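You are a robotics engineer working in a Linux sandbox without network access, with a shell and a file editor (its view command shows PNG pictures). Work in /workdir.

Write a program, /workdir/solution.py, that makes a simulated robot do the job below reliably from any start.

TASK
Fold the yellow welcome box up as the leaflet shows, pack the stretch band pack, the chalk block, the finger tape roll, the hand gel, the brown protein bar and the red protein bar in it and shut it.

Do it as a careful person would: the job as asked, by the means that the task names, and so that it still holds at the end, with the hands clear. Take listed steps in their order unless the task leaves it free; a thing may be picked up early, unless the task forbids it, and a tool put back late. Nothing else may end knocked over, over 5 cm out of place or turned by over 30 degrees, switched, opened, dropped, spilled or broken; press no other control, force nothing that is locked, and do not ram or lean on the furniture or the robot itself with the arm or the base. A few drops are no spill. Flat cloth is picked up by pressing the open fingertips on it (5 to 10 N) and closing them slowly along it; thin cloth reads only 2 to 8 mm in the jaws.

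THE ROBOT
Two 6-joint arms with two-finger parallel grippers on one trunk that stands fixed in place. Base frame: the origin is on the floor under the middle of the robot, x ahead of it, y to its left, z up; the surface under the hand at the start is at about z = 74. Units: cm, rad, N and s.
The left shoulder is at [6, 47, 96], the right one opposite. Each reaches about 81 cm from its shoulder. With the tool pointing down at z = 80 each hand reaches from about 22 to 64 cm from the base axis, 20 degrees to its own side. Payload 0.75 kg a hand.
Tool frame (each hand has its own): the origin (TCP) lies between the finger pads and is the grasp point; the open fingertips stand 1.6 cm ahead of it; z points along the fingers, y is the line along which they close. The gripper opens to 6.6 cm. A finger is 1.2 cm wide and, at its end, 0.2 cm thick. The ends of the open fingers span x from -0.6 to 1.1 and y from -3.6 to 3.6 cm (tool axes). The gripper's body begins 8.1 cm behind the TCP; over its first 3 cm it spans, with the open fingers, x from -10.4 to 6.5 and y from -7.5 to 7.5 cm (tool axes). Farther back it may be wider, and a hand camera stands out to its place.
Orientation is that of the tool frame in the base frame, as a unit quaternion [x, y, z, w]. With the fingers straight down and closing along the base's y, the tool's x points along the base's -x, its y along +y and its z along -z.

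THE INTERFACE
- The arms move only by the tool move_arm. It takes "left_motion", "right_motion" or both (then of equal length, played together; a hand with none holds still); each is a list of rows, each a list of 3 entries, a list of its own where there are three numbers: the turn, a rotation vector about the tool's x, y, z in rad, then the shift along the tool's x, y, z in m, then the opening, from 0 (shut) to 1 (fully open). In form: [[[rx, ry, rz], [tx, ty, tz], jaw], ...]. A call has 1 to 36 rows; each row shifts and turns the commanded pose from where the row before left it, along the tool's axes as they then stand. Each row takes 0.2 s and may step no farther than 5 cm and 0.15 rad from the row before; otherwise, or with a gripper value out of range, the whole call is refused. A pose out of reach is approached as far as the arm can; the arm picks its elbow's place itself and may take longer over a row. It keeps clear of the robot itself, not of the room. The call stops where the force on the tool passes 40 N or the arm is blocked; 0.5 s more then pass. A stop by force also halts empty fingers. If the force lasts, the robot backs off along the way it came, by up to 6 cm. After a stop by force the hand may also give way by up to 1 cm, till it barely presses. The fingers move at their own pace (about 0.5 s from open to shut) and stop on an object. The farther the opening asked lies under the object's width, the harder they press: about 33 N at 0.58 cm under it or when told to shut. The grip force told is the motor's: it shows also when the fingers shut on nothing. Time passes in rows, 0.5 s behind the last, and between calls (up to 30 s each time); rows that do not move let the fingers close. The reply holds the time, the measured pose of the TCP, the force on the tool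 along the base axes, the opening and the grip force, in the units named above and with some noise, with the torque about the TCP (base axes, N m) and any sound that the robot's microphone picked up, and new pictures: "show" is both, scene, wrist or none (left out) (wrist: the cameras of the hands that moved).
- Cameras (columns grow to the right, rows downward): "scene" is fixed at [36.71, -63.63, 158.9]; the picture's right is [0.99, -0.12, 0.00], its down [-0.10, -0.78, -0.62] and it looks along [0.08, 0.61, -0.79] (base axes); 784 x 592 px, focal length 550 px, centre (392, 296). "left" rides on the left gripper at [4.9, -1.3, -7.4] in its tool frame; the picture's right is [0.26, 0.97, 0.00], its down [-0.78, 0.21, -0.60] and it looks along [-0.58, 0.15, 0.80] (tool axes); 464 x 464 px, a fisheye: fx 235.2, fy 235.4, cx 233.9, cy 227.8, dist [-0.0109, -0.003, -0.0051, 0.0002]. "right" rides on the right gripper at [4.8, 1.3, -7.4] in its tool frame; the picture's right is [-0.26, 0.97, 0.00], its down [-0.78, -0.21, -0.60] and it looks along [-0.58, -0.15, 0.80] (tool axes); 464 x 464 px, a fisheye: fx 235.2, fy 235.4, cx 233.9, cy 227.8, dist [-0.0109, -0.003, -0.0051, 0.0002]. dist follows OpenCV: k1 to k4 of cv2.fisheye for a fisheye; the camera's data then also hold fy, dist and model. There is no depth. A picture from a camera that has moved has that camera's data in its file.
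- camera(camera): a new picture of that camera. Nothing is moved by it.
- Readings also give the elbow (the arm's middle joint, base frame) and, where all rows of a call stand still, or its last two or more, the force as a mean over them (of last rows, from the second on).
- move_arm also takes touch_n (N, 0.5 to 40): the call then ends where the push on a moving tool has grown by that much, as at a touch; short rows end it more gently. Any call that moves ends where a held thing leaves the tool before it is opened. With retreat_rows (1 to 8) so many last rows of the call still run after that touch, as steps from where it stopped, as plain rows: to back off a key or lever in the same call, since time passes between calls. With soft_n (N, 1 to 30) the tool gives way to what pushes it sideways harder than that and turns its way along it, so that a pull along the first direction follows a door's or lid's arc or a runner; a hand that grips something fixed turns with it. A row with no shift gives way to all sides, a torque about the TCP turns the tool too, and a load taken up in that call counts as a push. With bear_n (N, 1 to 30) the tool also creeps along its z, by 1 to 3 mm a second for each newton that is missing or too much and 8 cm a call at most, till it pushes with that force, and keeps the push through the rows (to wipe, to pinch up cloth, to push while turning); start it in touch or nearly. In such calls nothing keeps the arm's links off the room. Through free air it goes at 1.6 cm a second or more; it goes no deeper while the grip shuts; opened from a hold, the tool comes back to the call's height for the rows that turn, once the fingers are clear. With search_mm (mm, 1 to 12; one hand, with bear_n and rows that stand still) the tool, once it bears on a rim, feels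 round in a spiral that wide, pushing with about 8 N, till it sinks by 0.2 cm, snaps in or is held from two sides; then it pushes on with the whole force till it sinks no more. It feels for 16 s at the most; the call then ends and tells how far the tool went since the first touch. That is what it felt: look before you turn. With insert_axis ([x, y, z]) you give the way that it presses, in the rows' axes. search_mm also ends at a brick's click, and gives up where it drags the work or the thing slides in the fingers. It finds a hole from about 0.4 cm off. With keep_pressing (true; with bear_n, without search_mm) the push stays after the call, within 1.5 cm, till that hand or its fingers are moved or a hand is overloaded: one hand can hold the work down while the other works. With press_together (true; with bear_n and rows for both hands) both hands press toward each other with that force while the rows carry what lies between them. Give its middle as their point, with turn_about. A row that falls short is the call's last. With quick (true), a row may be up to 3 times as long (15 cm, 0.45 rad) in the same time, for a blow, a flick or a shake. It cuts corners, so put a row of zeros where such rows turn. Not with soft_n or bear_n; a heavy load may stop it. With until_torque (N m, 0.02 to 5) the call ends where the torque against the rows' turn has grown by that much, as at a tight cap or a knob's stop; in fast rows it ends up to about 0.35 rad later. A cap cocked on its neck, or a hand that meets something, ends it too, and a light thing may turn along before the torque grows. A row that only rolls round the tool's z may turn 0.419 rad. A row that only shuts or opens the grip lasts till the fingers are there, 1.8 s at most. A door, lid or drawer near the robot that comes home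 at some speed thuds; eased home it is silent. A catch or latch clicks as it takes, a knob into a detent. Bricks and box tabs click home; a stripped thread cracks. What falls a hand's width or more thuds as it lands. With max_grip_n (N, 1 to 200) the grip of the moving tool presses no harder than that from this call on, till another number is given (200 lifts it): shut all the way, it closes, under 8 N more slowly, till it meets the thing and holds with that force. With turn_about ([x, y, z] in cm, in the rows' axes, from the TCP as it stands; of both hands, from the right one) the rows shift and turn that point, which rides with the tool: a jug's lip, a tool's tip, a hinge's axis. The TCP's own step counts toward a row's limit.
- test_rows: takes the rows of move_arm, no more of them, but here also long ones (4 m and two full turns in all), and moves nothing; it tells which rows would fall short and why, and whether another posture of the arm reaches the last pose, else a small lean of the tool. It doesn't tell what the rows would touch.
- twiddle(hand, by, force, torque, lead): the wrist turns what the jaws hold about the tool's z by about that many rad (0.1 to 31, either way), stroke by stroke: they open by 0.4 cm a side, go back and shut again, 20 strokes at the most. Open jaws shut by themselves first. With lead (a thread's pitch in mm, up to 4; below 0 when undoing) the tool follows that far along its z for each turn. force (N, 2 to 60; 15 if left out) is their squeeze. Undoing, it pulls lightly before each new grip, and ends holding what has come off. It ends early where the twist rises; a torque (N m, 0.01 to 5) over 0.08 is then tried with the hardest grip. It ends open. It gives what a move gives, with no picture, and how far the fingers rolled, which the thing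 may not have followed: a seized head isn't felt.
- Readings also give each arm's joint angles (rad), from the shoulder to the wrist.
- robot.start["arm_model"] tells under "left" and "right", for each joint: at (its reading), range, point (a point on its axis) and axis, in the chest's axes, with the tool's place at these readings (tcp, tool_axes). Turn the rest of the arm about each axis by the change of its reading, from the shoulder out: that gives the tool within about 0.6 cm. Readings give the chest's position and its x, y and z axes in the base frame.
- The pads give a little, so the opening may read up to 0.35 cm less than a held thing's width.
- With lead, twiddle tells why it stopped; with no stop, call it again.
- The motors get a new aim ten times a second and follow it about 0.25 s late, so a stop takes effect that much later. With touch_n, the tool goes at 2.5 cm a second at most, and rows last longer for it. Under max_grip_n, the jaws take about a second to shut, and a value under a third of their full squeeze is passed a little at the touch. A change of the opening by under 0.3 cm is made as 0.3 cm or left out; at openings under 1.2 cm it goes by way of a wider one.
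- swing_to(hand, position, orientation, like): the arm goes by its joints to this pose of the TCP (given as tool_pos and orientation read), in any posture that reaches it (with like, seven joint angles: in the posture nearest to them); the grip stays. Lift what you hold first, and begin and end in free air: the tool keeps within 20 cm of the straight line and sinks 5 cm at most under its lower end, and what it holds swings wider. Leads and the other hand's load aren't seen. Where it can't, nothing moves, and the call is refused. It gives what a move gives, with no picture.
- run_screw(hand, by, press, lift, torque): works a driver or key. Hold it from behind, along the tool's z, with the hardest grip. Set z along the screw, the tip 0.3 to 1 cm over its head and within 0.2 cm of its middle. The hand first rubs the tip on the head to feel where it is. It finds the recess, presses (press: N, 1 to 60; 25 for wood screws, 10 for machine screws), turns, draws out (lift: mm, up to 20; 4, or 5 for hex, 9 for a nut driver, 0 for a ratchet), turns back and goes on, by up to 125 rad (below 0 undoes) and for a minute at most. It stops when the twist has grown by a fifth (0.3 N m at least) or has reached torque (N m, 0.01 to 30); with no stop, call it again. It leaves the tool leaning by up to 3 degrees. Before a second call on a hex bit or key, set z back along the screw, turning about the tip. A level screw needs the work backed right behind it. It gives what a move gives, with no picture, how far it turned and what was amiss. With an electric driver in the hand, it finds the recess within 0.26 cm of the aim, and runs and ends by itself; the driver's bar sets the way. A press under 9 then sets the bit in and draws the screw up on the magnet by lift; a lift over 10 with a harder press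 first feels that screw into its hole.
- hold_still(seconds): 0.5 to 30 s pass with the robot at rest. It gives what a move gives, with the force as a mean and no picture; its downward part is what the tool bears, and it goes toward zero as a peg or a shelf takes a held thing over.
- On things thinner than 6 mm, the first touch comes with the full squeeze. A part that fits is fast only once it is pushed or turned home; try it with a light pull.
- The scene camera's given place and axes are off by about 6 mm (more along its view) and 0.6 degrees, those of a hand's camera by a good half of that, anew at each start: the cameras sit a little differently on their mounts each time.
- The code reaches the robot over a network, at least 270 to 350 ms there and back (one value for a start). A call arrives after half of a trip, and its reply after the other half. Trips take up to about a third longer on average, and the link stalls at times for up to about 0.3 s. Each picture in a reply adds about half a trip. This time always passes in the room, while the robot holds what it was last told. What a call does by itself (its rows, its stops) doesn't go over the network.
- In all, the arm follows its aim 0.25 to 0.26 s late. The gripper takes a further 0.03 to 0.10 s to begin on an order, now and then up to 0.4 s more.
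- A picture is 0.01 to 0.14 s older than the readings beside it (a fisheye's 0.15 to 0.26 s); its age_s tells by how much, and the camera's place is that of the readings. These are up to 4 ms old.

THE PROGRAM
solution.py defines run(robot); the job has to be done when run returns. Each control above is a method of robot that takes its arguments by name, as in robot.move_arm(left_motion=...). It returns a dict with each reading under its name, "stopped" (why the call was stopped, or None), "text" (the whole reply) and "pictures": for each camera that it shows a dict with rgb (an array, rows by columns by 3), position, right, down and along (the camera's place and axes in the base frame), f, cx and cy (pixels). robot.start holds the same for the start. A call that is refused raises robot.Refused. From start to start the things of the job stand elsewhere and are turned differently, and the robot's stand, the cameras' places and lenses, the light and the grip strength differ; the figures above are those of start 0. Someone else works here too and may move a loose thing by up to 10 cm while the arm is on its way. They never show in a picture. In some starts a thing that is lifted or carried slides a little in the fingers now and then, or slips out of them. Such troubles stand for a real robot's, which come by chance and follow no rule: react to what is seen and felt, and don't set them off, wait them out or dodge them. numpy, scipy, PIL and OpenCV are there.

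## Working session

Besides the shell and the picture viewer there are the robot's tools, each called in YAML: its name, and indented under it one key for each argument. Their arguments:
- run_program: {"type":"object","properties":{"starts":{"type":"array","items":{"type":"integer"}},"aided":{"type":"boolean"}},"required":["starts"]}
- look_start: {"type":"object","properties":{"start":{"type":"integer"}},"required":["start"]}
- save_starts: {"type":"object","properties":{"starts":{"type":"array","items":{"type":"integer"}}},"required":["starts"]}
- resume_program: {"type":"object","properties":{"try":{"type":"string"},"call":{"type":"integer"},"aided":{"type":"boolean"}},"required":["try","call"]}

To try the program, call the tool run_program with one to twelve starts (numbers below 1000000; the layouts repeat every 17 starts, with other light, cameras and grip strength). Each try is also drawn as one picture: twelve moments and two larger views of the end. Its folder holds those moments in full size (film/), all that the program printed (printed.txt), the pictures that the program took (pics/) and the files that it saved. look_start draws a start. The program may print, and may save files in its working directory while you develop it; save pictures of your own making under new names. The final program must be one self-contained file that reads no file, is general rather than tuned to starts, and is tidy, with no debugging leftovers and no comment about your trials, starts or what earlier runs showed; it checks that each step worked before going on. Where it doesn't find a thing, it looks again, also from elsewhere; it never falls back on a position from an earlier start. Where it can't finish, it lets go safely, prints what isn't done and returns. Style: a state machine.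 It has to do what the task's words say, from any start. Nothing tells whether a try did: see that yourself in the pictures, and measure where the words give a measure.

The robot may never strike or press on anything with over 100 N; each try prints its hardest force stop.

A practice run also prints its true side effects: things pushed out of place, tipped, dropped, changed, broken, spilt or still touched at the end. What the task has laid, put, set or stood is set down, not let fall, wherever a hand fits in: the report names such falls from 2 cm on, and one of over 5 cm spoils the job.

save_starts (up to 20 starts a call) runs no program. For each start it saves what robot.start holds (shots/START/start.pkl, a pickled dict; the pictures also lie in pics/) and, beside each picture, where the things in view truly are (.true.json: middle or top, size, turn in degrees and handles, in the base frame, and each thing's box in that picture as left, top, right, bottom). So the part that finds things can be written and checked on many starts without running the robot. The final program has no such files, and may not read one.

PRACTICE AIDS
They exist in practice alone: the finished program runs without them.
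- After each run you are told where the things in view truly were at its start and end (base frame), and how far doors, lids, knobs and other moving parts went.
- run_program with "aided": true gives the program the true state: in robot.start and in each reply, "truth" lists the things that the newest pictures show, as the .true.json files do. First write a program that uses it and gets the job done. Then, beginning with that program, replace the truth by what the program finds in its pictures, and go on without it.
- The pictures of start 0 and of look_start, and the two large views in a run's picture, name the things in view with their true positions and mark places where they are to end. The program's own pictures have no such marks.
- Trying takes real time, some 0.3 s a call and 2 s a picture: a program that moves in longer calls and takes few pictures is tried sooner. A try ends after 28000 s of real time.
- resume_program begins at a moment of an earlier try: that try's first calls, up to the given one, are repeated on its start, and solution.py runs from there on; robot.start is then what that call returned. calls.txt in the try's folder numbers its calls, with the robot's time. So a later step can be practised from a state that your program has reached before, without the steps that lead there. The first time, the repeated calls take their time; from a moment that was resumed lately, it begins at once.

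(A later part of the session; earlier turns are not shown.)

```bash
cd /workdir; cat dev/sight.py dev/plan.py dev/things.py
```

```text
class View:
    """A picture with its camera."""

    def __init__(self, picture):
        self.rgb = np.asarray(picture['rgb'])
        self.eye = np.array(picture['position'], float)
        self.R = Rotation.from_matrix(np.stack([picture[k] for k in ('right', 'down', 'along')], 1)).as_matrix()
        self.focal = np.array([picture['f'], picture.get('fy', picture['f'])])
        self.centre = np.array([picture['cx'], picture['cy']])
        self.lens = picture['dist'] if picture.get('model') == 'fisheye' else None
        self.smooth = cv2.GaussianBlur(self.rgb.astype(np.float32), (0, 0), 0.8)
        self.light = self.smooth[..., :2].mean(-1)

    @cached_property
    def tint(self):
        """How red, blue and light each pixel is, as logarithms."""
        r, g, b = np.moveaxis(np.log(self.smooth + 4), -1, 0)
        return np.stack([r - g, b - g, g], -1)

    @cached_property
    def card(self):
        """+1 where a pixel shows card, -1 where it shows something else, 0 where it is too dark to tell."""
        r, g, b = np.moveaxis(self.smooth, -1, 0) + 1
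        yellow = np.clip((0.52 - b / self.light.clip(1)) / 0.1, -1, 1)
        yellow = np.minimum(yellow, np.clip((0.19 - np.abs(g / r - 0.8)) / 0.05, -1, 1))
        return (yellow * np.clip((self.light - 45) / 25, 0, 1)).astype(np.float32)

    def bend(self, angle):
        return angle * (1 + sum(k * angle ** (2 * n + 2) for n, k in enumerate(self.lens)))

    def project(self, points):
        d = (points - self.eye) @ self.R
        r = np.maximum(np.linalg.norm(d[..., :2], axis=-1), 1e-9)
        if self.lens is None:
            scale = 1 / np.maximum(d[..., 2], 1e-3)
        else:
            scale = self.bend(np.minimum(np.arctan2(r, d[..., 2]), 1.5)) / r
        return self.centre + self.focal * d[..., :2] * scale[..., None]

    def rays(self, pixels):
        xy = (pixels - self.centre) / self.focal
        r = np.maximum(np.linalg.norm(xy, axis=-1), 1e-9)
        angle = np.arctan(r) if self.lens is None else np.minimum(r, 1.4)
        for _ in range(0 if self.lens is None else 5):
            angle = np.minimum(angle + r - self.bend(angle), 1.5)
        return np.concatenate([xy * (np.sin(angle) / r)[..., None], np.cos(angle)[..., None]], -1) @ self.R.T

    def shows(self, pixels, margin=4):
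        inside = ((pixels > margin) & (pixels < np.array(self.light.shape[::-1]) - margin)).all(-1)
        return inside if self.lens is None else inside & (np.linalg.norm(pixels - self.centre, axis=-1) < 245 - margin)

    @staticmethod
    def sample(image, pixels):
        pixels = pixels.astype(np.float32)
        return cv2.remap(image, pixels[..., 0], pixels[..., 1], cv2.INTER_LINEAR)


def table_tint(views, box):
    """The bare table's tint around the box."""
    around = np.array([box(u, v) for u in np.arange(-20, 20) for v in np.arange(-30, 25)])[None]
    tints = []
    for view in views:
        pixels = view.project(around)
        bare = view.shows(pixels) & (view.sample(view.card, pixels) < -0.9) & (view.sample(view.light, pixels) > 80)
        tints.append(view.sample(view.tint, pixels)[bare])
    return np.median(np.vstack(tints), 0)


def outline_in(view, box):
    """The points of the box's outline that a view shows against its surroundings, and the panels they belong to."""
    frames = box.frames
    points, outward = [], []
    for name, (R, t) in frames.items():
        flat, normals, _ = EDGES[name]
        facing = np.sign(((view.eye - t) @ R)[2] - CARD / 2)
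        points.append((flat + UP * facing * CARD / 2) @ R.T + t)
        outward.append(normals @ R.T)
    points, outward = np.vstack(points), np.vstack(outward)
    along = np.vstack([np.cross(EDGES[name][1], UP) @ R.T for name, (R, t) in frames.items()])
    pixels = view.project(points)
    tangent = view.project(points + along * 0.05) - pixels
    size = np.linalg.norm(tangent, axis=1).clip(1e-6)
    normal = tangent[:, ::-1] * [1, -1] / size[:, None]
    normal *= np.sign(((view.project(points + outward * 0.05) - pixels) * normal).sum(1))[:, None]
    keep = view.shows(pixels)
    for offset, covered in ((7, False), (3, False), (-5, True)):
        keep &= np.isfinite(box.depth(view.eye, view.rays(pixels + normal * offset))) == covered
    return points[keep], pixels[keep], normal[keep], np.minimum(size[keep] / 0.4, 1.5), EDGE_OWNERS[keep]


def match_outline(view, pixels, normal, reach):
    """How far along each normal the card ends in the picture, and how clearly."""
    width = max(3, reach // 3)
    steps = np.arange(-reach - width, reach + width + 1)
    line = pixels[:, None] + normal[:, None] * steps[:, None]
    profile = view.sample(view.card, line) * view.shows(line, 0)
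    total = np.c_[np.zeros(len(pixels)), np.cumsum(profile, 1)]
    at = np.arange(width, len(steps) - width)
    inside, outside = (total[:, at] - total[:, at - width]) / width, (total[:, at + width + 1] - total[:, at + 1]) / width
    score = (inside - outside) / 2
    best = np.argmax(score - 0.25 * (steps[at] / reach) ** 2, 1).clip(1, len(at) - 2)
    rows = np.arange(len(pixels))
    before, here, after = (score[rows, best + k] for k in (-1, 0, 1))
    fine = np.clip(0.5 * (before - after) / np.minimum(before - 2 * here + after, -1e-3), -0.5, 0.5)
    return steps[at][best] + fine, np.clip((here - 0.55) / 0.25, 0, 1)


LOOSE = (2.0, 2.0, 1.5, 0.06, 0.06, 0.1)
ON_TABLE = (2.0, 2.0, 0.1, 0.004, 0.004, 0.15)


def fit_outline(view, box, spread=ON_TABLE, reaches=(40, 30, 22, 15, 10, 7, 5, 4, 4), slack=MappingProxyType({})):
    """Move the box, and bend its folds within their slack in degrees, till its outline lies on the one in the picture.

    Also gives the share of the outline that agrees, and the covariance."""
    prior = np.r_[spread, np.radians(list(slack.values()))]
    moved = np.zeros(len(prior))
    for reach in reaches:
        points, pixels, normal, size, owners = outline_in(view, box)
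        if len(points) < 10:
            return box, 0.0, np.diag(prior ** 2)
        miss, clear = match_outline(view, pixels, normal, reach)
        slope = np.stack([((view.project(points + e * 0.01) - pixels) * normal).sum(1) for e in np.eye(3)], 1) / 0.01
        bends = [np.cross(points - Hinge(box, name).middle, slope) @ Hinge(box, name).axis * np.isin(owners, carried_by(name))
                 for name in slack]
        J, step = np.column_stack([slope, np.cross(points - box.p, slope), *bends]), np.zeros(len(prior))
        for scale in (reach, reach / 2, reach / 4):
            weight = clear * size / (1 + ((miss - J @ step) / scale) ** 2) ** 2 / (8 * scale ** 2)
            H = J.T @ (J * weight[:, None]) + np.diag(prior ** -2)
            step = np.linalg.solve(H, J.T @ (weight * miss) - moved / prior ** 2)
        moved += step
        box = Box(rot(step[3:6]) @ box.R, box.p + step[:3], box.folds)
        box = box.folded({name: box.folds[name] + bend for name, bend in zip(slack, np.degrees(step[6:]))})
    seen = np.abs(view.sample(view.card, (pixels - normal * 5)[None]) * view.sample(view.card, (pixels + normal * 5)[None]))[0] > 0.5
    agree = (clear > 0.3) & (np.abs(miss) < 2.5)
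    return box, (agree & seen).sum() / max(seen.sum(), 10), np.linalg.inv(H)


def silhouette(view, box, names):
    mask = np.zeros(view.light.shape, np.uint8)
    for name, face in product(names, (-1, 1)):
        R, t = box.frames[name]
        pixels = view.project((EDGES[name][0] + UP * face * CARD * 0.4) @ R.T + t)
        cv2.fillPoly(mask, [np.round(pixels * 8).astype(np.int32)], 1, shift=3)
    return mask


def measure_fold(view, box, name):
    """The fold's angle that best explains the picture; where the picture cannot tell, the one nearest to the model's."""
    moving = carried_by(name)
    open_ground = view.card * (1 - silhouette(view, box, set(PANELS) - set(moving)))
    angles = box.folds[name] + np.arange(-120, 121, 1.5)
    angles = angles[(angles > -1.5) & (angles < 125)]
    scores = [(open_ground * silhouette(view, box.folded({name: angle}), moving)).sum() for angle in angles]
    return max(0.0, angles[np.argmax(scores - 5 * np.abs(angles - box.folds[name]))])


def search_box(views, box, span, turn):
    """The place on the table, within span cm and turn degrees of the box's, that best explains the card in the views."""
    inside, outside = [], []
    for name, (R, t) in box.frames.items():
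        points, normals, crease = (part[::4] for part in EDGES[name])
        if PANELS[name].width > 2:
            inside.append((points - normals * 1.1) @ R.T + t)
            outside.append((points + normals * 1.3)[~crease] @ R.T + t)
    inside, outside = np.vstack(inside), np.vstack(outside)
    steps = np.arange(-span, span + 0.1, 1.5)
    shifts = np.stack(np.meshgrid(steps, steps, [0.0]), -1).reshape(-1, 1, 3)
    best, best_score = box, -np.inf
    for angle in np.arange(-turn, turn + 0.1, 5):
        score = np.zeros(len(shifts))
        for view in views:
            bare = outside[~np.isfinite(box.depth(view.eye, outside - view.eye))]
            for points, sign in ((inside, 1), (bare, -1)):
                pixels = view.project(box.p + (points - box.p) @ spin(UP, angle).T + shifts)
                score += sign * ((view.sample(view.card, pixels) + 0.3) * view.shows(pixels)).mean(1)
        if score.max() > best_score:
            best, best_score = flat_box(*(box.p + shifts[np.argmax(score), 0])[:2], box.yaw + angle, box.folds), score.max()
    return best


FINGER_END = np.array([[1.16, 1.03, 0.1], [0.95, 0.0, 1.6], [-0.1, 0.0, 1.6], [-0.61, 0.13, 0.1]])


def find_mount(picture, arm):
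    """How far the hand camera sits from its given place (tool axes), told by the open fingertips; None if unseen."""
    view = View(picture)
    R, p = arm.told
    view.eye, view.R = (view.eye - p) @ R, R.T @ view.R
    light = cv2.GaussianBlur(view.rgb.max(-1).astype(np.float32), (0, 0), 0.7) + 20
    shifts = np.stack(np.meshgrid(*[np.arange(-28, 28.1, 0.5)] * 2), -1).reshape(-1, 1, 2)
    slopes, found = [], []
    for side in (-1, 1):
        corners = (FINGER_END + [0, arm.opening / 2, 0]) * [1, side, 1]
        points = np.vstack([np.linspace(a, b, 10)[1:-1] for a, b in zip(corners[:-1], corners[1:])])
        pixels = view.project(points)
        along = view.project(points + np.repeat(np.diff(corners, axis=0), 8, 0) * 0.01) - pixels
        normal = along[:, ::-1] * [-side, side] / np.linalg.norm(along, axis=1)[:, None]
        outside, inside = (view.sample(light, pixels + shifts + normal * k) for k in (1.2, -1.2))
        contrast = (outside - inside).mean(1)
        best = np.argmax(contrast)
        if np.percentile(np.log(outside[best] / inside[best]), 20) < 0.3:
            return None
        found.append(shifts[best, 0])
        slopes.append(np.stack([(view.project(points - e * 0.1) - pixels).mean(0) / 0.1 for e in np.eye(3)], 1))
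    return np.linalg.lstsq(np.vstack(slopes), np.concatenate(found), rcond=None)[0]


def flat_box(x, y, yaw, folds=None):
    return Box(spin(UP, yaw), [x, y, TABLE], folds)


def calibrate(arms, sightings, box):
    """Joint offsets and camera turns from fits (arm, joint angles, box, covariance) of the blank lying still."""
    spread = np.r_[np.tile(np.radians([0.9, 0.6, 0.6, 2.5, 2.0, 2.5, 0.35, 0.35, 0.35]), 2), 5, 5, 20]
    weights = [np.linalg.cholesky(np.linalg.inv(C / 4 + np.diag([0.06] * 3 + [0.002] * 3) ** 2)).T
               for _, _, _, C in sightings]

    def misses(x):
        x = x * spread
        true = flat_box(box.p[0] + x[18], box.p[1] + x[19], box.yaw + x[20])
        out = [x / spread]
        for (arm, q, seen, _), weight in zip(sightings, weights):
            own = x[9 * arms.index(arm):][:9]
            (R0, p0), (R1, p1) = arm.kin.forward(q), arm.kin.forward(q + own[:6])
            turn = R0 @ rot(own[6:]).T @ R1.T
            out.append(weight @ np.r_[seen.p - p0 - turn @ (true.p - p1), rotvec(seen.R @ true.R.T @ turn.T)])
        return np.concatenate(out)

    best = least_squares(misses, np.zeros(21), loss='soft_l1')
    if best.cost > 60:
        raise Setback('the pictures of the blank do not agree')
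    x = best.x * spread
    for k, arm in enumerate(arms):
        arm.offset, arm.camera_turn = x[9 * k:9 * k + 6], rot(x[9 * k + 6:9 * k + 9])
    return flat_box(box.p[0] + x[18], box.p[1] + x[19], box.yaw + x[20])


ARM_REACH = 60.2
WRIST = 20.0
STAND_FRONT, STAND_TOP = 19.5, 83.8
FAR_LIMIT = 64.0
ENOUGH, TOO_TIGHT = 1.5, -0.6
FINGER_BALLS = np.array([[0.3, 0.4, 0.0, 0.7], [0.2, 0.9, -1.6, 1.2], [0, 1.4, -3.7, 1.8], [0, 1.6, -6.0, 2.2]])
BODY_BALLS = np.array([[0, y, -8.9, 2.7] for y in (-5.7, -2.9, 0, 2.9, 5.7)]
                      + [[4.9, 0, -8.3, 2.5], [-5, 0, -12.3, 2.3], [-8.2, 0, -11, 3.1],
                         [0, 0, -13, 3.8], [0, 0, -17, 3.4], [0, 0, -WRIST, 3.7]])
TIP_BALLS = 4


def balls(arm, poses):
    """Balls (x, y, z, radius) that wrap the hand and forearm in each pose; those at the fingertips come first."""
    out = []
    for R, p, jaw, _ in poses:
        finger = FINGER_BALLS + [0, jaw / 2, 0, 0]
        hand = np.vstack([np.stack([finger, finger * [1, -1, 1, 1]], 1).reshape(-1, 4), BODY_BALLS])
        hand[:, :3] = hand[:, :3] @ R.T + p
        span = hand[-1, :3] - arm.kin.shoulder
        rise = np.sqrt(max(ARM_REACH ** 2 - span @ span, 0)) / 2
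        toward_elbow = unit(UP * rise - span / 2)
        out.append(np.vstack([hand] + [np.r_[hand[-1, :3] + toward_elbow * d, 3.2] for d in (6, 12, 18)]))
    return np.array(out)


def gap_between(a, b):
    a, b = a.reshape(-1, 4), b.reshape(-1, 4)
    return (np.linalg.norm(a[:, None, :3] - b[:, :3], axis=-1) - a[:, None, 3] - b[:, 3]).min()


def gap_to_box(body, box, skip=()):
    body, gap = body.reshape(-1, 4), np.inf
    for name, (R, t) in box.frames.items():
        panel = PANELS[name]
        if name not in skip and box.heights[name] > TABLE + 0.8:
            own = (body[:, :3] - t) @ R
            beside = (own[:, :2] @ panel.normals.T - panel.offsets).max(1).clip(0)
            gap = min(gap, (np.hypot(beside, own[:, 2] - CARD / 2) - body[:, 3]).min() - CARD / 2)
    return gap


def margins(arm, poses, box, skip=(), far=FAR_LIMIT):
    """What is to spare, in cm, in reach and toward the table, the robot's stand, the leaflet and the box."""
    body = balls(arm, poses)
    upper = body[:, TIP_BALLS:].reshape(-1, 4)
    wrists = np.array([p - R[:, 2] * WRIST for R, p, _, _ in poses])
    off_stand = np.hypot((upper[:, 0] - STAND_FRONT).clip(0), (upper[:, 2] - STAND_TOP).clip(0))
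    return np.array([(ARM_REACH - np.linalg.norm(wrists - arm.kin.shoulder, axis=1).max() - 1.0) * 0.7,
                     (upper[:, 2] - upper[:, 3]).min() - TABLE,
                     (off_stand - upper[:, 3]).min(),
                     far - (upper[:, 0] + upper[:, 3] - 0.5 * (upper[:, 2] - TABLE)).max(),
                     gap_to_box(body, box, skip)])


def followable(arm, poses):
    q = arm.kin.solve(*poses[0][:2])[0]
    for R, p, _, load in poses:
        q, miss = arm.kin.inverse(R, p, q)
        if miss > 0.02 or q[1] + max(arm.give(q, load)[1], 0.02) > 1.16 or q[4] < 0.22 or abs(q[5]) > 2.98:
            return False
    return True


class Candidate:
    """One way for an arm to do something; its poses are worked out and checked only when asked for."""

    def __init__(self, arm, option, poses_of, box, limits):
        self.arm, self.option, self.poses_of, self.box, self.limits = arm, option, poses_of, box, limits

    @cached_property
    def poses(self):
        return self.poses_of(*self.option)

    @cached_property
    def spare(self):
        ends = self.poses[::max(1, len(self.poses) - 1)]
        approach = [above(pose, self.box, part) for pose in ends for part in (0.25, 0.6)]
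        return margins(self.arm, self.poses + approach, self.box, **self.limits).min()

    @cached_property
    def body(self):
        return balls(self.arm, self.poses + [above(pose, self.box) for pose in self.poses])

    @cached_property
    def followable(self):
        return followable(self.arm, self.poses)


def candidates(arm, options, poses_of, box, **limits):
    return [Candidate(arm, option, poses_of, box, limits) for option in options]


def choose(dislike, *groups):
    """One candidate from each group: the least disliked ones that leave enough room, to each other as well."""
    best, best_rating = None, -np.inf
    rated = [(dislike(*(value for one in team for value in one.option)), team) for team in product(*groups)]
    for cost, team in sorted(rated, key=lambda entry: entry[0]):
        needed = max(best_rating + cost, TOO_TIGHT)
        if needed >= ENOUGH:
            break
        if all(one.spare > needed for one in team):
            spare = min([one.spare for one in team] + [gap_between(a.body, b.body) - 1.5 for a, b in combinations(team, 2)])
            if spare > needed and all(one.followable for one in team):
                best, best_rating = team, min(spare, ENOUGH) - cost
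    if best is None:
        raise Setback('a place is out of reach')
    return [value for one in best for value in one.option]


def above(pose, box, part=1.0):
    """The pose drawn up, and a little back along the fingers, till they clear the box."""
    lowest = min((pose.p + pose.R @ lowest_corner(pose.R, y))[2] for y in (-3.3, 3.3))
    rise = max(0.0, max(TABLE + 8.5, box.top + 2.5) - lowest) * part
    slant = pose.R[:, 2] * [1, 1, 0]
    return Pose(pose.R, pose.p + (UP - slant * min(1.0, 0.3 / max(np.linalg.norm(slant), 1e-6))) * rise, pose.jaw)


class Hinge:
    """A panel's hinge as it lies in the room: out points along the unfolded panel, up the way it folds."""

    def __init__(self, box, name):
        panel = PANELS[name]
        R, t = box.frames[panel.parent]
        self.middle, self.axis, self.out, self.up = R @ panel.pivot + t, R @ panel.axis, R @ panel.out, R @ UP
        self.width = {'front': 11.2, 'rim': 6.0}.get(name, panel.width)
        self.length = np.ptp(panel.outline @ panel.axis[:2])

    def radial(self, degrees):
        return spin(self.axis, degrees) @ self.out

    def point(self, along, radius, degrees, behind=0.0):
        """A point beside the panel's back when it is folded by so many degrees."""
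        return self.middle + self.axis * along + self.radial(degrees) * radius - self.radial(degrees + 90) * behind

    def tool(self, arm, tilt, lean, flip=1):
        """Jaws across a level hinge, leant along it away from the shoulder and tilted about it; and the outer finger."""
        away = self.axis * np.sign(self.axis @ (self.middle - arm.kin.shoulder))
        R = spin(self.axis, tilt) @ tool_axes(leaning(away, lean), x=-away * flip)
        return R, np.sign(R[:, 1] @ self.out)

    def torque(self, degrees, rest):
        """About what the crease resists with, in N cm."""
        return CREASE_TORQUE * self.length * np.clip((degrees - rest) / (18 + 0.6 * max(rest, 0)), 0, 1)


CREASE_TORQUE = 1.1


def rest_after(peak):
    return 0.63 * (peak - 10)


FINGER_TIP = np.array([[-0.1, 0.0, 1.6], [0.95, 0.0, 1.6], [0.95, 0.2, 1.6], [-0.1, 0.2, 1.6]])
FINGER_TAPER = np.array([[-0.3, 0.0, -1], [0.14, 0.0, -1], [0.14, 0.5, -1], [-0.3, 0.5, -1]])


def tip_against(R, finger, point, push, edgeward, depth):
    """Where a fingertip's middle lies when the finger, so deep inside a panel's free edge, pushes on it at a point."""
    mirror = np.array([1, finger, 1])
    corners = ((FINGER_TIP - FINGER_TIP.mean(0)) * mirror) @ R.T
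    taper = (FINGER_TAPER * mirror) @ R.T
    hull = np.vstack([corners, corners + taper * (depth / (taper @ edgeward).clip(0.6))[:, None]])
    return point - push * (hull @ push).max()


def with_tip_at(R, jaw, finger, tip, force=(0, 0, 0)):
    reach = R @ ((FINGER_TIP.mean(0) + [0, jaw / 2, 0]) * [1, finger, 1])
    return Pose(R, tip - reach, float(jaw), np.r_[force, np.cross(reach, force)])


Thing = namedtuple('Thing', 'name size squeeze symmetry slot looks')
Lying = namedtuple('Lying', 'p heading misfit', defaults=(0.0,))
LAYER = 2.3
THINGS = [
    Thing('stretch band pack', (8.2, 4.6, 2.1), 9, 180, (-4.8, -3.2, 0.0, -90),
          lambda red, blue, light: (red < -0.3) & (blue < -0.03) & (blue > 0.75 * red)),
    Thing('chalk block', (5.2, 5.2, 2.3), 9, 90, (6.2, 1.2, 0.0, 0),
          lambda red, blue, light: (np.abs(red + 0.1) < 0.12) & (np.abs(blue - 0.22) < 0.125) & (light > -0.75)),
    Thing('finger tape roll', (4.9, 4.9, 2.4), 7, 15, (-4.6, 4.2, 0.0, -90),
          lambda red, blue, light: (red < -0.15) & (blue > 0.3 - 0.2 * red)),
    Thing('hand gel', (5.7, 3.3, 2.0), 7, 180, (0.8, -3.0, 0.0, -90),
          lambda red, blue, light: (red < -0.28) & (blue > 0.0) & (blue < 0.15 - 0.2 * red)),
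    Thing('brown protein bar', (9.8, 3.1, 1.8), 4, 180, (-4.7, -0.5, LAYER, -90),
          lambda red, blue, light: (red > 0.11) & (red < 0.55) & (np.abs(blue + 0.08) < 0.25) & (light < -0.45)),
    Thing('red protein bar', (9.8, 3.1, 1.8), 4, 180, (5.8, 0.6, LAYER, -90),
          lambda red, blue, light: (red > 0.4) & (blue > 0.1))]


def find_thing(view, table, thing, floor=TABLE):
    """Patches of the thing's colour as places where it may lie, the one that best fits its size first."""
    mask = (thing.looks(*np.moveaxis(view.tint - table, -1, 0)) & (view.light > 18)).astype(np.uint8)
    mask = cv2.morphologyEx(mask, cv2.MORPH_OPEN, np.ones((3, 3), np.uint8))
    mask = cv2.morphologyEx(mask, cv2.MORPH_CLOSE, np.ones((5, 5), np.uint8))
    found = []
    for contour in cv2.findContours(mask, cv2.RETR_EXTERNAL, cv2.CHAIN_APPROX_NONE)[0]:
        rays = view.rays(contour[:, 0].astype(float))
        if cv2.contourArea(contour) < 60 or rays[:, 2].max() > -0.35:
            continue
        shadows = [cv2.convexHull((view.eye + rays * (z - view.eye[2]) / rays[:, 2:])[:, :2].astype(np.float32))
                   for z in (floor, floor + thing.size[2])]
        area, footprint = cv2.intersectConvexConvex(*shadows)
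        if area < 3:
            continue
        centre, sides, heading = cv2.minAreaRect(footprint)
        full = np.prod(sides) * (np.pi / 4 if thing.symmetry < 90 else 1)
        misfit = abs(max(sides) - thing.size[0]) / 2 + abs(min(sides) - thing.size[1]) + 3 * abs(area / full - 1)
        found.append(Lying(np.array([*centre, floor]), heading + 90 * (sides[1] > sides[0]), misfit))
    return sorted(found, key=lambda lying: lying.misfit)


def room_around(views, table, lying, thing):
    """A function that tells how much bare table or card the views show around each of some balls, the thing itself aside."""
    reach = np.array(thing.size) * [0.5, 0.5, 1] + [0.5, 0.5, 0]
    corners = (np.array(list(product((-1, 1), (-1, 1), (0, 1)))) * reach) @ spin(UP, lying.heading).T + lying.p
    maps = []
    for view in views:
        tint = view.tint - table
        bare = ((np.abs(tint[..., :2]).max(-1) < 0.13) & (tint[..., 2] > -0.8) | (view.card > 0.5)).astype(np.uint8)
        bare = cv2.morphologyEx(bare, cv2.MORPH_CLOSE, np.ones((5, 5), np.uint8))
        cv2.fillConvexPoly(bare, cv2.convexHull(view.project(corners).astype(np.int32)), 1)
        maps.append(cv2.distanceTransform(bare, cv2.DIST_L2, 3) - cv2.distanceTransform(1 - bare, cv2.DIST_L2, 3))

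    def room(body):
        feet = np.c_[body[:, :2], np.full(len(body), lying.p[2])]
        gaps = [np.where(view.shows(view.project(feet)), view.sample(distance, view.project(feet)[None])[0], -30)
                * np.linalg.norm(feet - view.eye, axis=1) / view.focal[0] for view, distance in zip(views, maps)]
        return np.max(gaps, 0) - body[:, 3]
    return room


def slot_in(box, thing):
    u, v, z, heading = thing.slot
    return Lying(box(u, v, CARD + z), box.yaw + heading)


def grasp_pose(lying, turn, lean, jaw, shift=0.0):
    """The jaws across a thing, their tips just over what it lies on, leant and shifted along it."""
    ahead = spin(UP, lying.heading + turn) @ U
    R = tool_axes(leaning(ahead, lean), x=-ahead)
    return Pose(R, lying.p + ahead * shift + UP * 0.65 - R @ (FINGER_TIP.mean(0) * [1, 0, 1]), jaw)
```

```bash
cd /workdir; sed -n 1,300p dev/hands.py
```

```text
DIG, THRUST = 10.0, 11.0
ROLLED = ('front', 'rim', 'inner')
ROLLED_UP = dict.fromkeys(ROLLED + ('near side', 'far side', 'near front ear', 'far front ear'), 90.0)
SPRUNG_OPEN = {**ROLLED_UP, 'front': 50.0, 'rim': 42.0, 'inner': 62.0}
FINGER_BALL_COUNT = 2 * len(FINGER_BALLS)


class Hands:
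    """Both hands and what they know of the box: getting about, looking, sliding the card and holding it down."""

    def __init__(self, robot):
        self.rig = Rig(robot)
        self.left, self.right = self.rig.arms
        self.box = flat_box(40, -8, 0)
        self.holder = self.placed = None
        self.ease = 0.0

    def other(self, arm):
        return self.right if arm is self.left else self.left

    def move(self, ways, **options):
        if not self.rig.move(ways, **options):
            raise Setback('an arm was stopped')

    def go(self, arm, *way, **options):
        self.move({arm: way}, **options)

    def note_folds(self, folds):
        self.box = self.box.folded(folds)

    def lift(self, arm):
        if arm is self.holder:
            self.holder = None
        self.rig.go(arm, Pose(), above(Pose(*arm.aim, arm.jaw), self.box))
        if arm.lost:
            self.rig.swing(arm, arm.R, arm.p + UP * 1.5)

    def travel(self, arm, pose):
        """Go to a pose over the top of everything; the other hand makes room if it is in the way."""
        if arm.lost or arm is self.holder:
            self.lift(arm)
        start, goal = above(Pose(*arm.aim, arm.jaw), self.box), above(pose, self.box)
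        q0, q1 = arm.kin.inverse(start.R, start.p, arm.q)[0], arm.kin.solve(goal.R, goal.p)[0]
        stages = np.linspace(0, 1, 3 + int(np.abs(q1 - q0).max() / 0.27))[1:-1]
        way = [start] + [above(Pose(*arm.kin.forward(q0 + (q1 - q0) * t), pose.jaw), self.box) for t in stages] + [goal, pose]
        other = self.other(arm)
        if gap_between(balls(arm, way[1:]), balls(other, [Pose(*other.aim, other.jaw)])) < 0.7:
            self.park(other)
        self.go(arm, *way, turn=0.14)
        if np.linalg.norm(arm.p - pose.p) > 1.6:
            arm.lost = True
            raise Setback(f'the {arm.name} hand is not where it was sent')

    def park(self, arm):
        p = np.array([33, np.sign(arm.kin.shoulder[1]) * 32, TABLE + 20])
        if np.linalg.norm(arm.aim[1] - p) > 1:
            self.travel(arm, Pose(tool_axes(-UP, x=-level(p - arm.kin.shoulder)), p, FULL_OPENING))

    def sight_blank(self, arm):
        """Fits of the flat blank in pictures from several postures, for the calibration."""
        self.park(self.other(arm))
        side, shots, mounts = np.sign(arm.kin.shoulder[1]), [], []
        for (u, v, z), lean, bank, roll in (((0, 5, 15), 10, 0, 0), ((-8, 2, 11), 0, 15, 60),
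                                            ((6, 8, 12), 30, -15, -50), ((8, -6, 11), 35, 10, 30)):
            p = self.box(u, v * side - 6, z)
            away = level(p - arm.kin.shoulder)
            R = spin(away, bank * side) @ tool_axes(leaning(away, lean), x=-away) @ spin(UP, roll * side)
            beyond = np.linalg.norm(p - R[:, 2] * WRIST - arm.kin.shoulder) - ARM_REACH + 2.5
            self.travel(arm, Pose(R, p - away * max(beyond, 0), FULL_OPENING))
            picture = self.rig.picture(arm)
            shots.append((View(picture), arm.told[0], arm.q_now))
            mounts.append(find_mount(picture, arm))
        arm.camera_shift = np.median([mount for mount in mounts if mount is not None] or [np.zeros(3)], 0)
        sightings = []
        for view, R, q in shots:
            view.eye = view.eye + R @ arm.camera_shift
            seen, agreement, covariance = fit_outline(view, search_box([view], self.box, 4.5, 5), LOOSE)
            if agreement > 0.7:
                sightings.append((arm, q, seen, covariance))
        if len(sightings) < 3:
            raise Setback(f'the {arm.name} camera does not find the blank')
        arm.table_tint = table_tint([view for view, _, _ in shots], self.box)
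        return sightings

    def calibrate(self):
        for arm in self.rig.arms:
            arm.offset, arm.camera_turn = np.zeros(6), np.eye(3)
            arm.read(self.rig.reply)
            arm.rebase()
        self.box = calibrate(self.rig.arms, self.sight_blank(self.left) + self.sight_blank(self.right), self.box)
        for arm in self.rig.arms:
            arm.read(self.rig.reply)
            arm.rebase()

    def view(self, arm):
        return arm.view(self.rig.picture(arm))

    def view_down(self, arm, point, height=13):
        """A picture from over a point of the table."""
        away = level(point - arm.kin.shoulder)

        def poses(lean, back):
            return [Pose(tool_axes(leaning(away, lean), x=-away), point + UP * height + away * (4 - back), FULL_OPENING)]
        options = product(range(10, 50, 5), (0, 4, 8, 12))
        option = choose(lambda lean, back: lean / 100 + back / 10, candidates(arm, options, poses, self.box))
        self.travel(arm, poses(*option)[0])
        return self.view(arm)

    def locate(self, view, folds=(), shapes=({},)):
        """Bring the box's place and these folds up to date from a picture; tells how far the box has moved.

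        Where the box may have one of several shapes, the one that fits best is taken."""
        def fitted(box):
            slack = {name: 4 for name, angle in box.folds.items() if angle > 3}
            if 3 < box.folds['front'] < 80:
                slack.update(front=10, inner=15)
            bent, agreement, _ = fit_outline(view, box, slack=slack | dict.fromkeys(folds, 25))
            for name in folds:
                box = box.folded({name: measure_fold(view, bent.folded({name: box.folds[name]}), name)})
                bent = bent.folded({name: box.folds[name]})
            if folds:
                bent, agreement, _ = fit_outline(view, bent, reaches=(10, 7, 5, 4), slack=slack | dict.fromkeys(folds, 4))
            return agreement, flat_box(*bent.p[:2], bent.yaw, box.folds)

        def rating(fit):
            return fit[0] - np.linalg.norm(fit[1].p - self.box.p) / 20
        agreement, box = max((fitted(self.box.folded(shape)) for shape in shapes), key=rating)
        if agreement < 0.6:
            better, elsewhere = max((fitted(search_box([view], self.box.folded(shape), 12, 30)) for shape in shapes), key=rating)
            if better > agreement + 0.15:
                agreement, box = better, elsewhere
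        if agreement < 0.45:
            raise Setback('the box is not seen as expected')
        moved = max(np.linalg.norm(box(u, v) - self.box(u, v)) for u, v in product((-10, 10), (-8, 8)))
        self.box = box
        return moved

    def survey(self, arm, u, v, folds=(), shapes=({},)):
        self.locate(self.view_down(arm, self.box(u, v)), folds, shapes)

    def confirm(self, arm):
        """A last look before the hand goes to work."""
        if self.locate(self.view(arm)) > 2.0:
            raise Setback('the box has moved')

    def pressing(self, arm, point, lean, roll, bank=0.0, force=0.0):
        away = level(point - arm.kin.shoulder)
        R = spin(away, bank) @ tool_axes(leaning(away, lean), x=-away) @ spin(UP, roll)
        return touching(R, point, force=-UP * force)

    def drag(self, goal, spots, traction):
        """Slide the card to a goal with a fingertip of each hand on it, at spots {arm: (u, v)}.

        The card follows only a share {arm: traction} of a finger's way, so the fingers go farther. Gives the shares found."""
        start = self.box
        turn = (goal.yaw - start.yaw + 180) % 360 - 180
        ways, tracks = {}, {}
        for arm, spot in spots.items():
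            shift = goal(*spot) - start(*spot)
            slip = unit(shift) * min(np.linalg.norm(shift) * (1 / traction[arm] - 1) + 0.15, 6.0)
            tracks[arm] = track = [flat_box(*(start.p + (goal.p - start.p) * t)[:2], start.yaw + turn * t)(*spot, CARD)
                                   + slip * (t - 0.5) for t in np.linspace(0, 1, 9)]

            def poses(lean, roll, k=0):
                return [self.pressing(arm, track[k], lean, roll)]
            option = choose(lambda lean, roll: lean / 200 - min(0, margins(arm, poses(lean, roll, -1), goal).min() - 1),
                            candidates(arm, product(range(10, 41, 5), (-30, 0, 30)), poses, start))
            first = poses(*option)[0]
            ways[arm] = [first] + [touching(first.R, point - UP * 0.1, force=unit(shift) * 4.5 * (k > 0) - UP * 9)
                                   for k, point in enumerate(track)]
            self.travel(arm, above(first, start))
        self.confirm(self.right)
        self.move({arm: [raised(way[0], 1.0)] for arm, way in ways.items()})
        self.move({arm: way[:2] for arm, way in ways.items()}, step=0.6)
        self.move({arm: [pose._replace(p=pose.p + UP * np.clip(arm.p[2] - way[0].p[2], -0.3, 0.3)) for pose in way[2:]]
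                   for arm, way in ways.items()}, step=2.0)
        self.box = goal
        lifted = {arm: raised(Pose(arm.aim[0], arm.p, 0.0), 1.0) for arm in ways}
        self.move({arm: [pose, above(pose, self.box)] for arm, pose in lifted.items()})
        self.survey(self.right, 0, -14)
        strokes = {arm: track[-1] - track[0] for arm, track in tracks.items()}
        return {arm: np.clip(((self.box(*spots[arm]) - start(*spots[arm])) @ stroke + 3 * traction[arm]) / (stroke @ stroke + 3), 0.4, 1)
                for arm, stroke in strokes.items()}

    def straddle_front(self, arm, goal, height):
        """Set the open jaws astride the front wall; gives their pose for when the box is at a goal."""
        def poses(lean):
            return [with_tip_at(Hinge(box, 'front').tool(arm, 0, lean)[0], 3.4, 0, box(0, 8.3, height)) for box in (self.box, goal)]
        option = choose(lambda lean: lean / 20, candidates(arm, product(range(0, 36, 5)), poses, self.box, skip=PANELS))
        self.travel(arm, above(poses(*option)[0], self.box))
        self.confirm(arm)
        start, end = poses(*option)
        self.go(arm, above(start, self.box))
        self.rig.settle(arm)
        self.go(arm, start, step=1.5)
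        return end

    def haul(self, arm, goal):
        """Slide the box to a goal, held by its front wall."""
        end = self.straddle_front(arm, goal, 3.8)
        self.go(arm, Pose(jaw=0.0), rest=3, max_grip_n=20)
        if arm.opening < 0.55:
            raise Setback('the jaws miss the front wall')
        self.go(arm, end._replace(jaw=0.0), step=1.2, turn=0.05, rest=1)
        self.box = goal
        self.go(arm, Pose(jaw=3.4), rest=2, max_grip_n=200)
        self.lift(arm)
        self.survey(arm, 0, 2)

    def lies_near(self, place, slack):
        return np.linalg.norm(self.box.p[:2] - place[:2]) < slack and abs(self.box.yaw - place[2]) < 2.5 * slack

    def place(self, place):
        """Bring the card to a place (x, y, yaw) on the table, unless it lies there."""
        x, y, yaw = place
        spots = {self.left: (0, -5 * (self.box.folds['inner'] > 45)) if self.box.folds['front'] > 10 else (-2, 12), self.right: (0, -22)}
        turning = abs(self.box.yaw - yaw) * 0.3 / max(np.linalg.norm(self.box.p[:2] - [x, y]), 1)
        traction = dict.fromkeys(spots, np.interp(turning, (0, 1), (0.97, 0.68)))
        for slack in (1.8 if place == self.placed else 1.0, 0.9, 1.0, 1.2, 1.5, 2.0):
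            if self.lies_near(place, slack):
                self.placed = place
                return
            if slack < 2.0 and self.box.folds['inner'] > 80:
                self.haul(self.left, flat_box(x, y, yaw, self.box.folds))
            elif slack < 2.0:
                traction = self.drag(flat_box(x, y, yaw, self.box.folds), spots, traction)
        raise Setback('the card does not slide to its place')

    def set_to_work(self, arm, options, poses, skip, dislike, panel, unease, force, later=None):
        """Bring a hand over the start of its work, and press a flat panel down with the other where unease(point) is least."""
        other, force = self.other(arm), force - self.ease
        corners = PANELS[panel].outline
        spots = product(*[np.linspace(low + 1.9, high - 1.9, 8) for low, high in zip(corners.min(0), corners.max(0))])
        points = [self.box(*spot, CARD) for spot in spots]
        works = candidates(arm, options, lambda *option: poses(*option, count=6), self.box, skip=skip)
        works = sorted((work for work in works if work.spare > TOO_TIGHT),
                       key=lambda work: dislike(*work.option) - min(work.spare, ENOUGH))[:24]
        uneases = {(work.option, k): unease(point, *work.option) for work in works for k, point in enumerate(points)}
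        likely = sorted(range(len(points)), key=lambda k: min((uneases[work.option, k] for work in works), default=0)
                        + max(0, np.linalg.norm((points[k] - other.kin.shoulder)[:2]) - 67) / 3)[:21]

        def hold(k, lean, roll, bank, push=0.0):
            return self.pressing(other, points[k] - UP * 0.1 * (push > 0), lean, roll, bank, push)

        def cost(*values):
            option, (k, lean, roll, bank) = values[:-4], values[-4:]
            return dislike(*option) + uneases[option, k] + lean / 200 + 0.5 * (lean > 40) + abs(roll) / 500 + abs(bank) / 100
        holds = candidates(other, product(likely, range(10, 48, 6), range(-90, 91, 30), (-15, 0, 15)),
                           lambda *option: [hold(*option, force)], later or self.box)
        values = choose(cost, works, holds)
        option, grip = values[:-4], values[-4:]
        self.travel(arm, above(poses(*option, count=6)[0], self.box))
        self.travel(other, raised(hold(*grip), 0.8))
        pressed = self.rig.go(other, hold(*grip), hold(*grip, force - 9), step=0.5, rest=1)
        missing = np.clip(force - np.linalg.norm(other.force), -5, 10)
        if not (pressed and self.rig.go(other, hold(*grip, force - 9 + missing))):
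            self.ease = min(self.ease + 2, 6)
            raise Setback('the holding hand was stopped')
        self.holder = other
        self.confirm(arm)
        return option


class Folder(Hands):
    """The folds."""

    def edge_pose(self, arm, hinge, along, tilt, lean, flip, angle, push=0.0, outside=0.0, down=0.0):
        """The outer fingertip against a flap's edge. It turns with the flap, for it slips off at a slant of 45 degrees."""
        R, outer = hinge.tool(arm, -min(tilt, 37 - angle), lean, flip)
        lift = hinge.radial(angle + 90) * hinge.torque(angle, 0) / hinge.width * (push > 0)
        force = lift - hinge.radial(angle) * push - UP * down
        return touching(R, hinge.point(along, hinge.width + outside, angle, CARD / 2), FULL_OPENING, outer, force)

    def start_flap(self, arm, hinge, option, peak):
        """Raise a flat flap by friction, with a fingertip pushed hard against its edge, till the crease takes a set.

        Gives how far from its expected place the edge was felt."""
        def pose(*how):
            return self.edge_pose(arm, hinge, *option, *how)
        self.go(arm, raised(pose(0, 0, 1.0), 0.7))
        self.rig.settle(arm, 0.3, 1)
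        self.go(arm, pose(0, 0, 1.0, 4), step=0.7, rest=1)
        felt = UP * np.clip(arm.p[2] - arm.aim[1][2], -0.5, 0.25)
        hinge.middle = hinge.middle + felt
        self.go(arm, pose(0, 5, -0.1, 1.5), step=0.6, rest=1)
        farther = hinge.out * np.clip((arm.p - pose(0).p) @ hinge.out, -0.4, 0.3)
        hinge.middle, felt = hinge.middle + farther, felt + farther
        holding = Pose(load=self.holder.load)
        bracing = Pose(load=holding.load + np.r_[hinge.out * THRUST * 0.3, 0, 0, 0])
        self.move({arm: [pose(0, 0, 0.5, 3), pose(0, 0, 0.5, DIG), pose(0, THRUST, 0, DIG)],
                   self.holder: [holding] * 3 + [bracing]}, step=0.7)
        self.go(arm, *[pose(angle, THRUST) for angle in np.linspace(4, peak, 5)], step=1.2)
        self.move({arm: [pose(22, THRUST / 2), pose(12, 0, 1.2)], self.holder: [holding]}, step=0.8)
        return felt

    def sweep_poses(self, arm, name, peak, along, tilt, lean, flip, count):
        """Poses in which the outer finger's pad gets under a flap's raised edge and takes it over to a peak angle."""
        hinge, rest = Hinge(self.box, name), self.box.folds[name]
```

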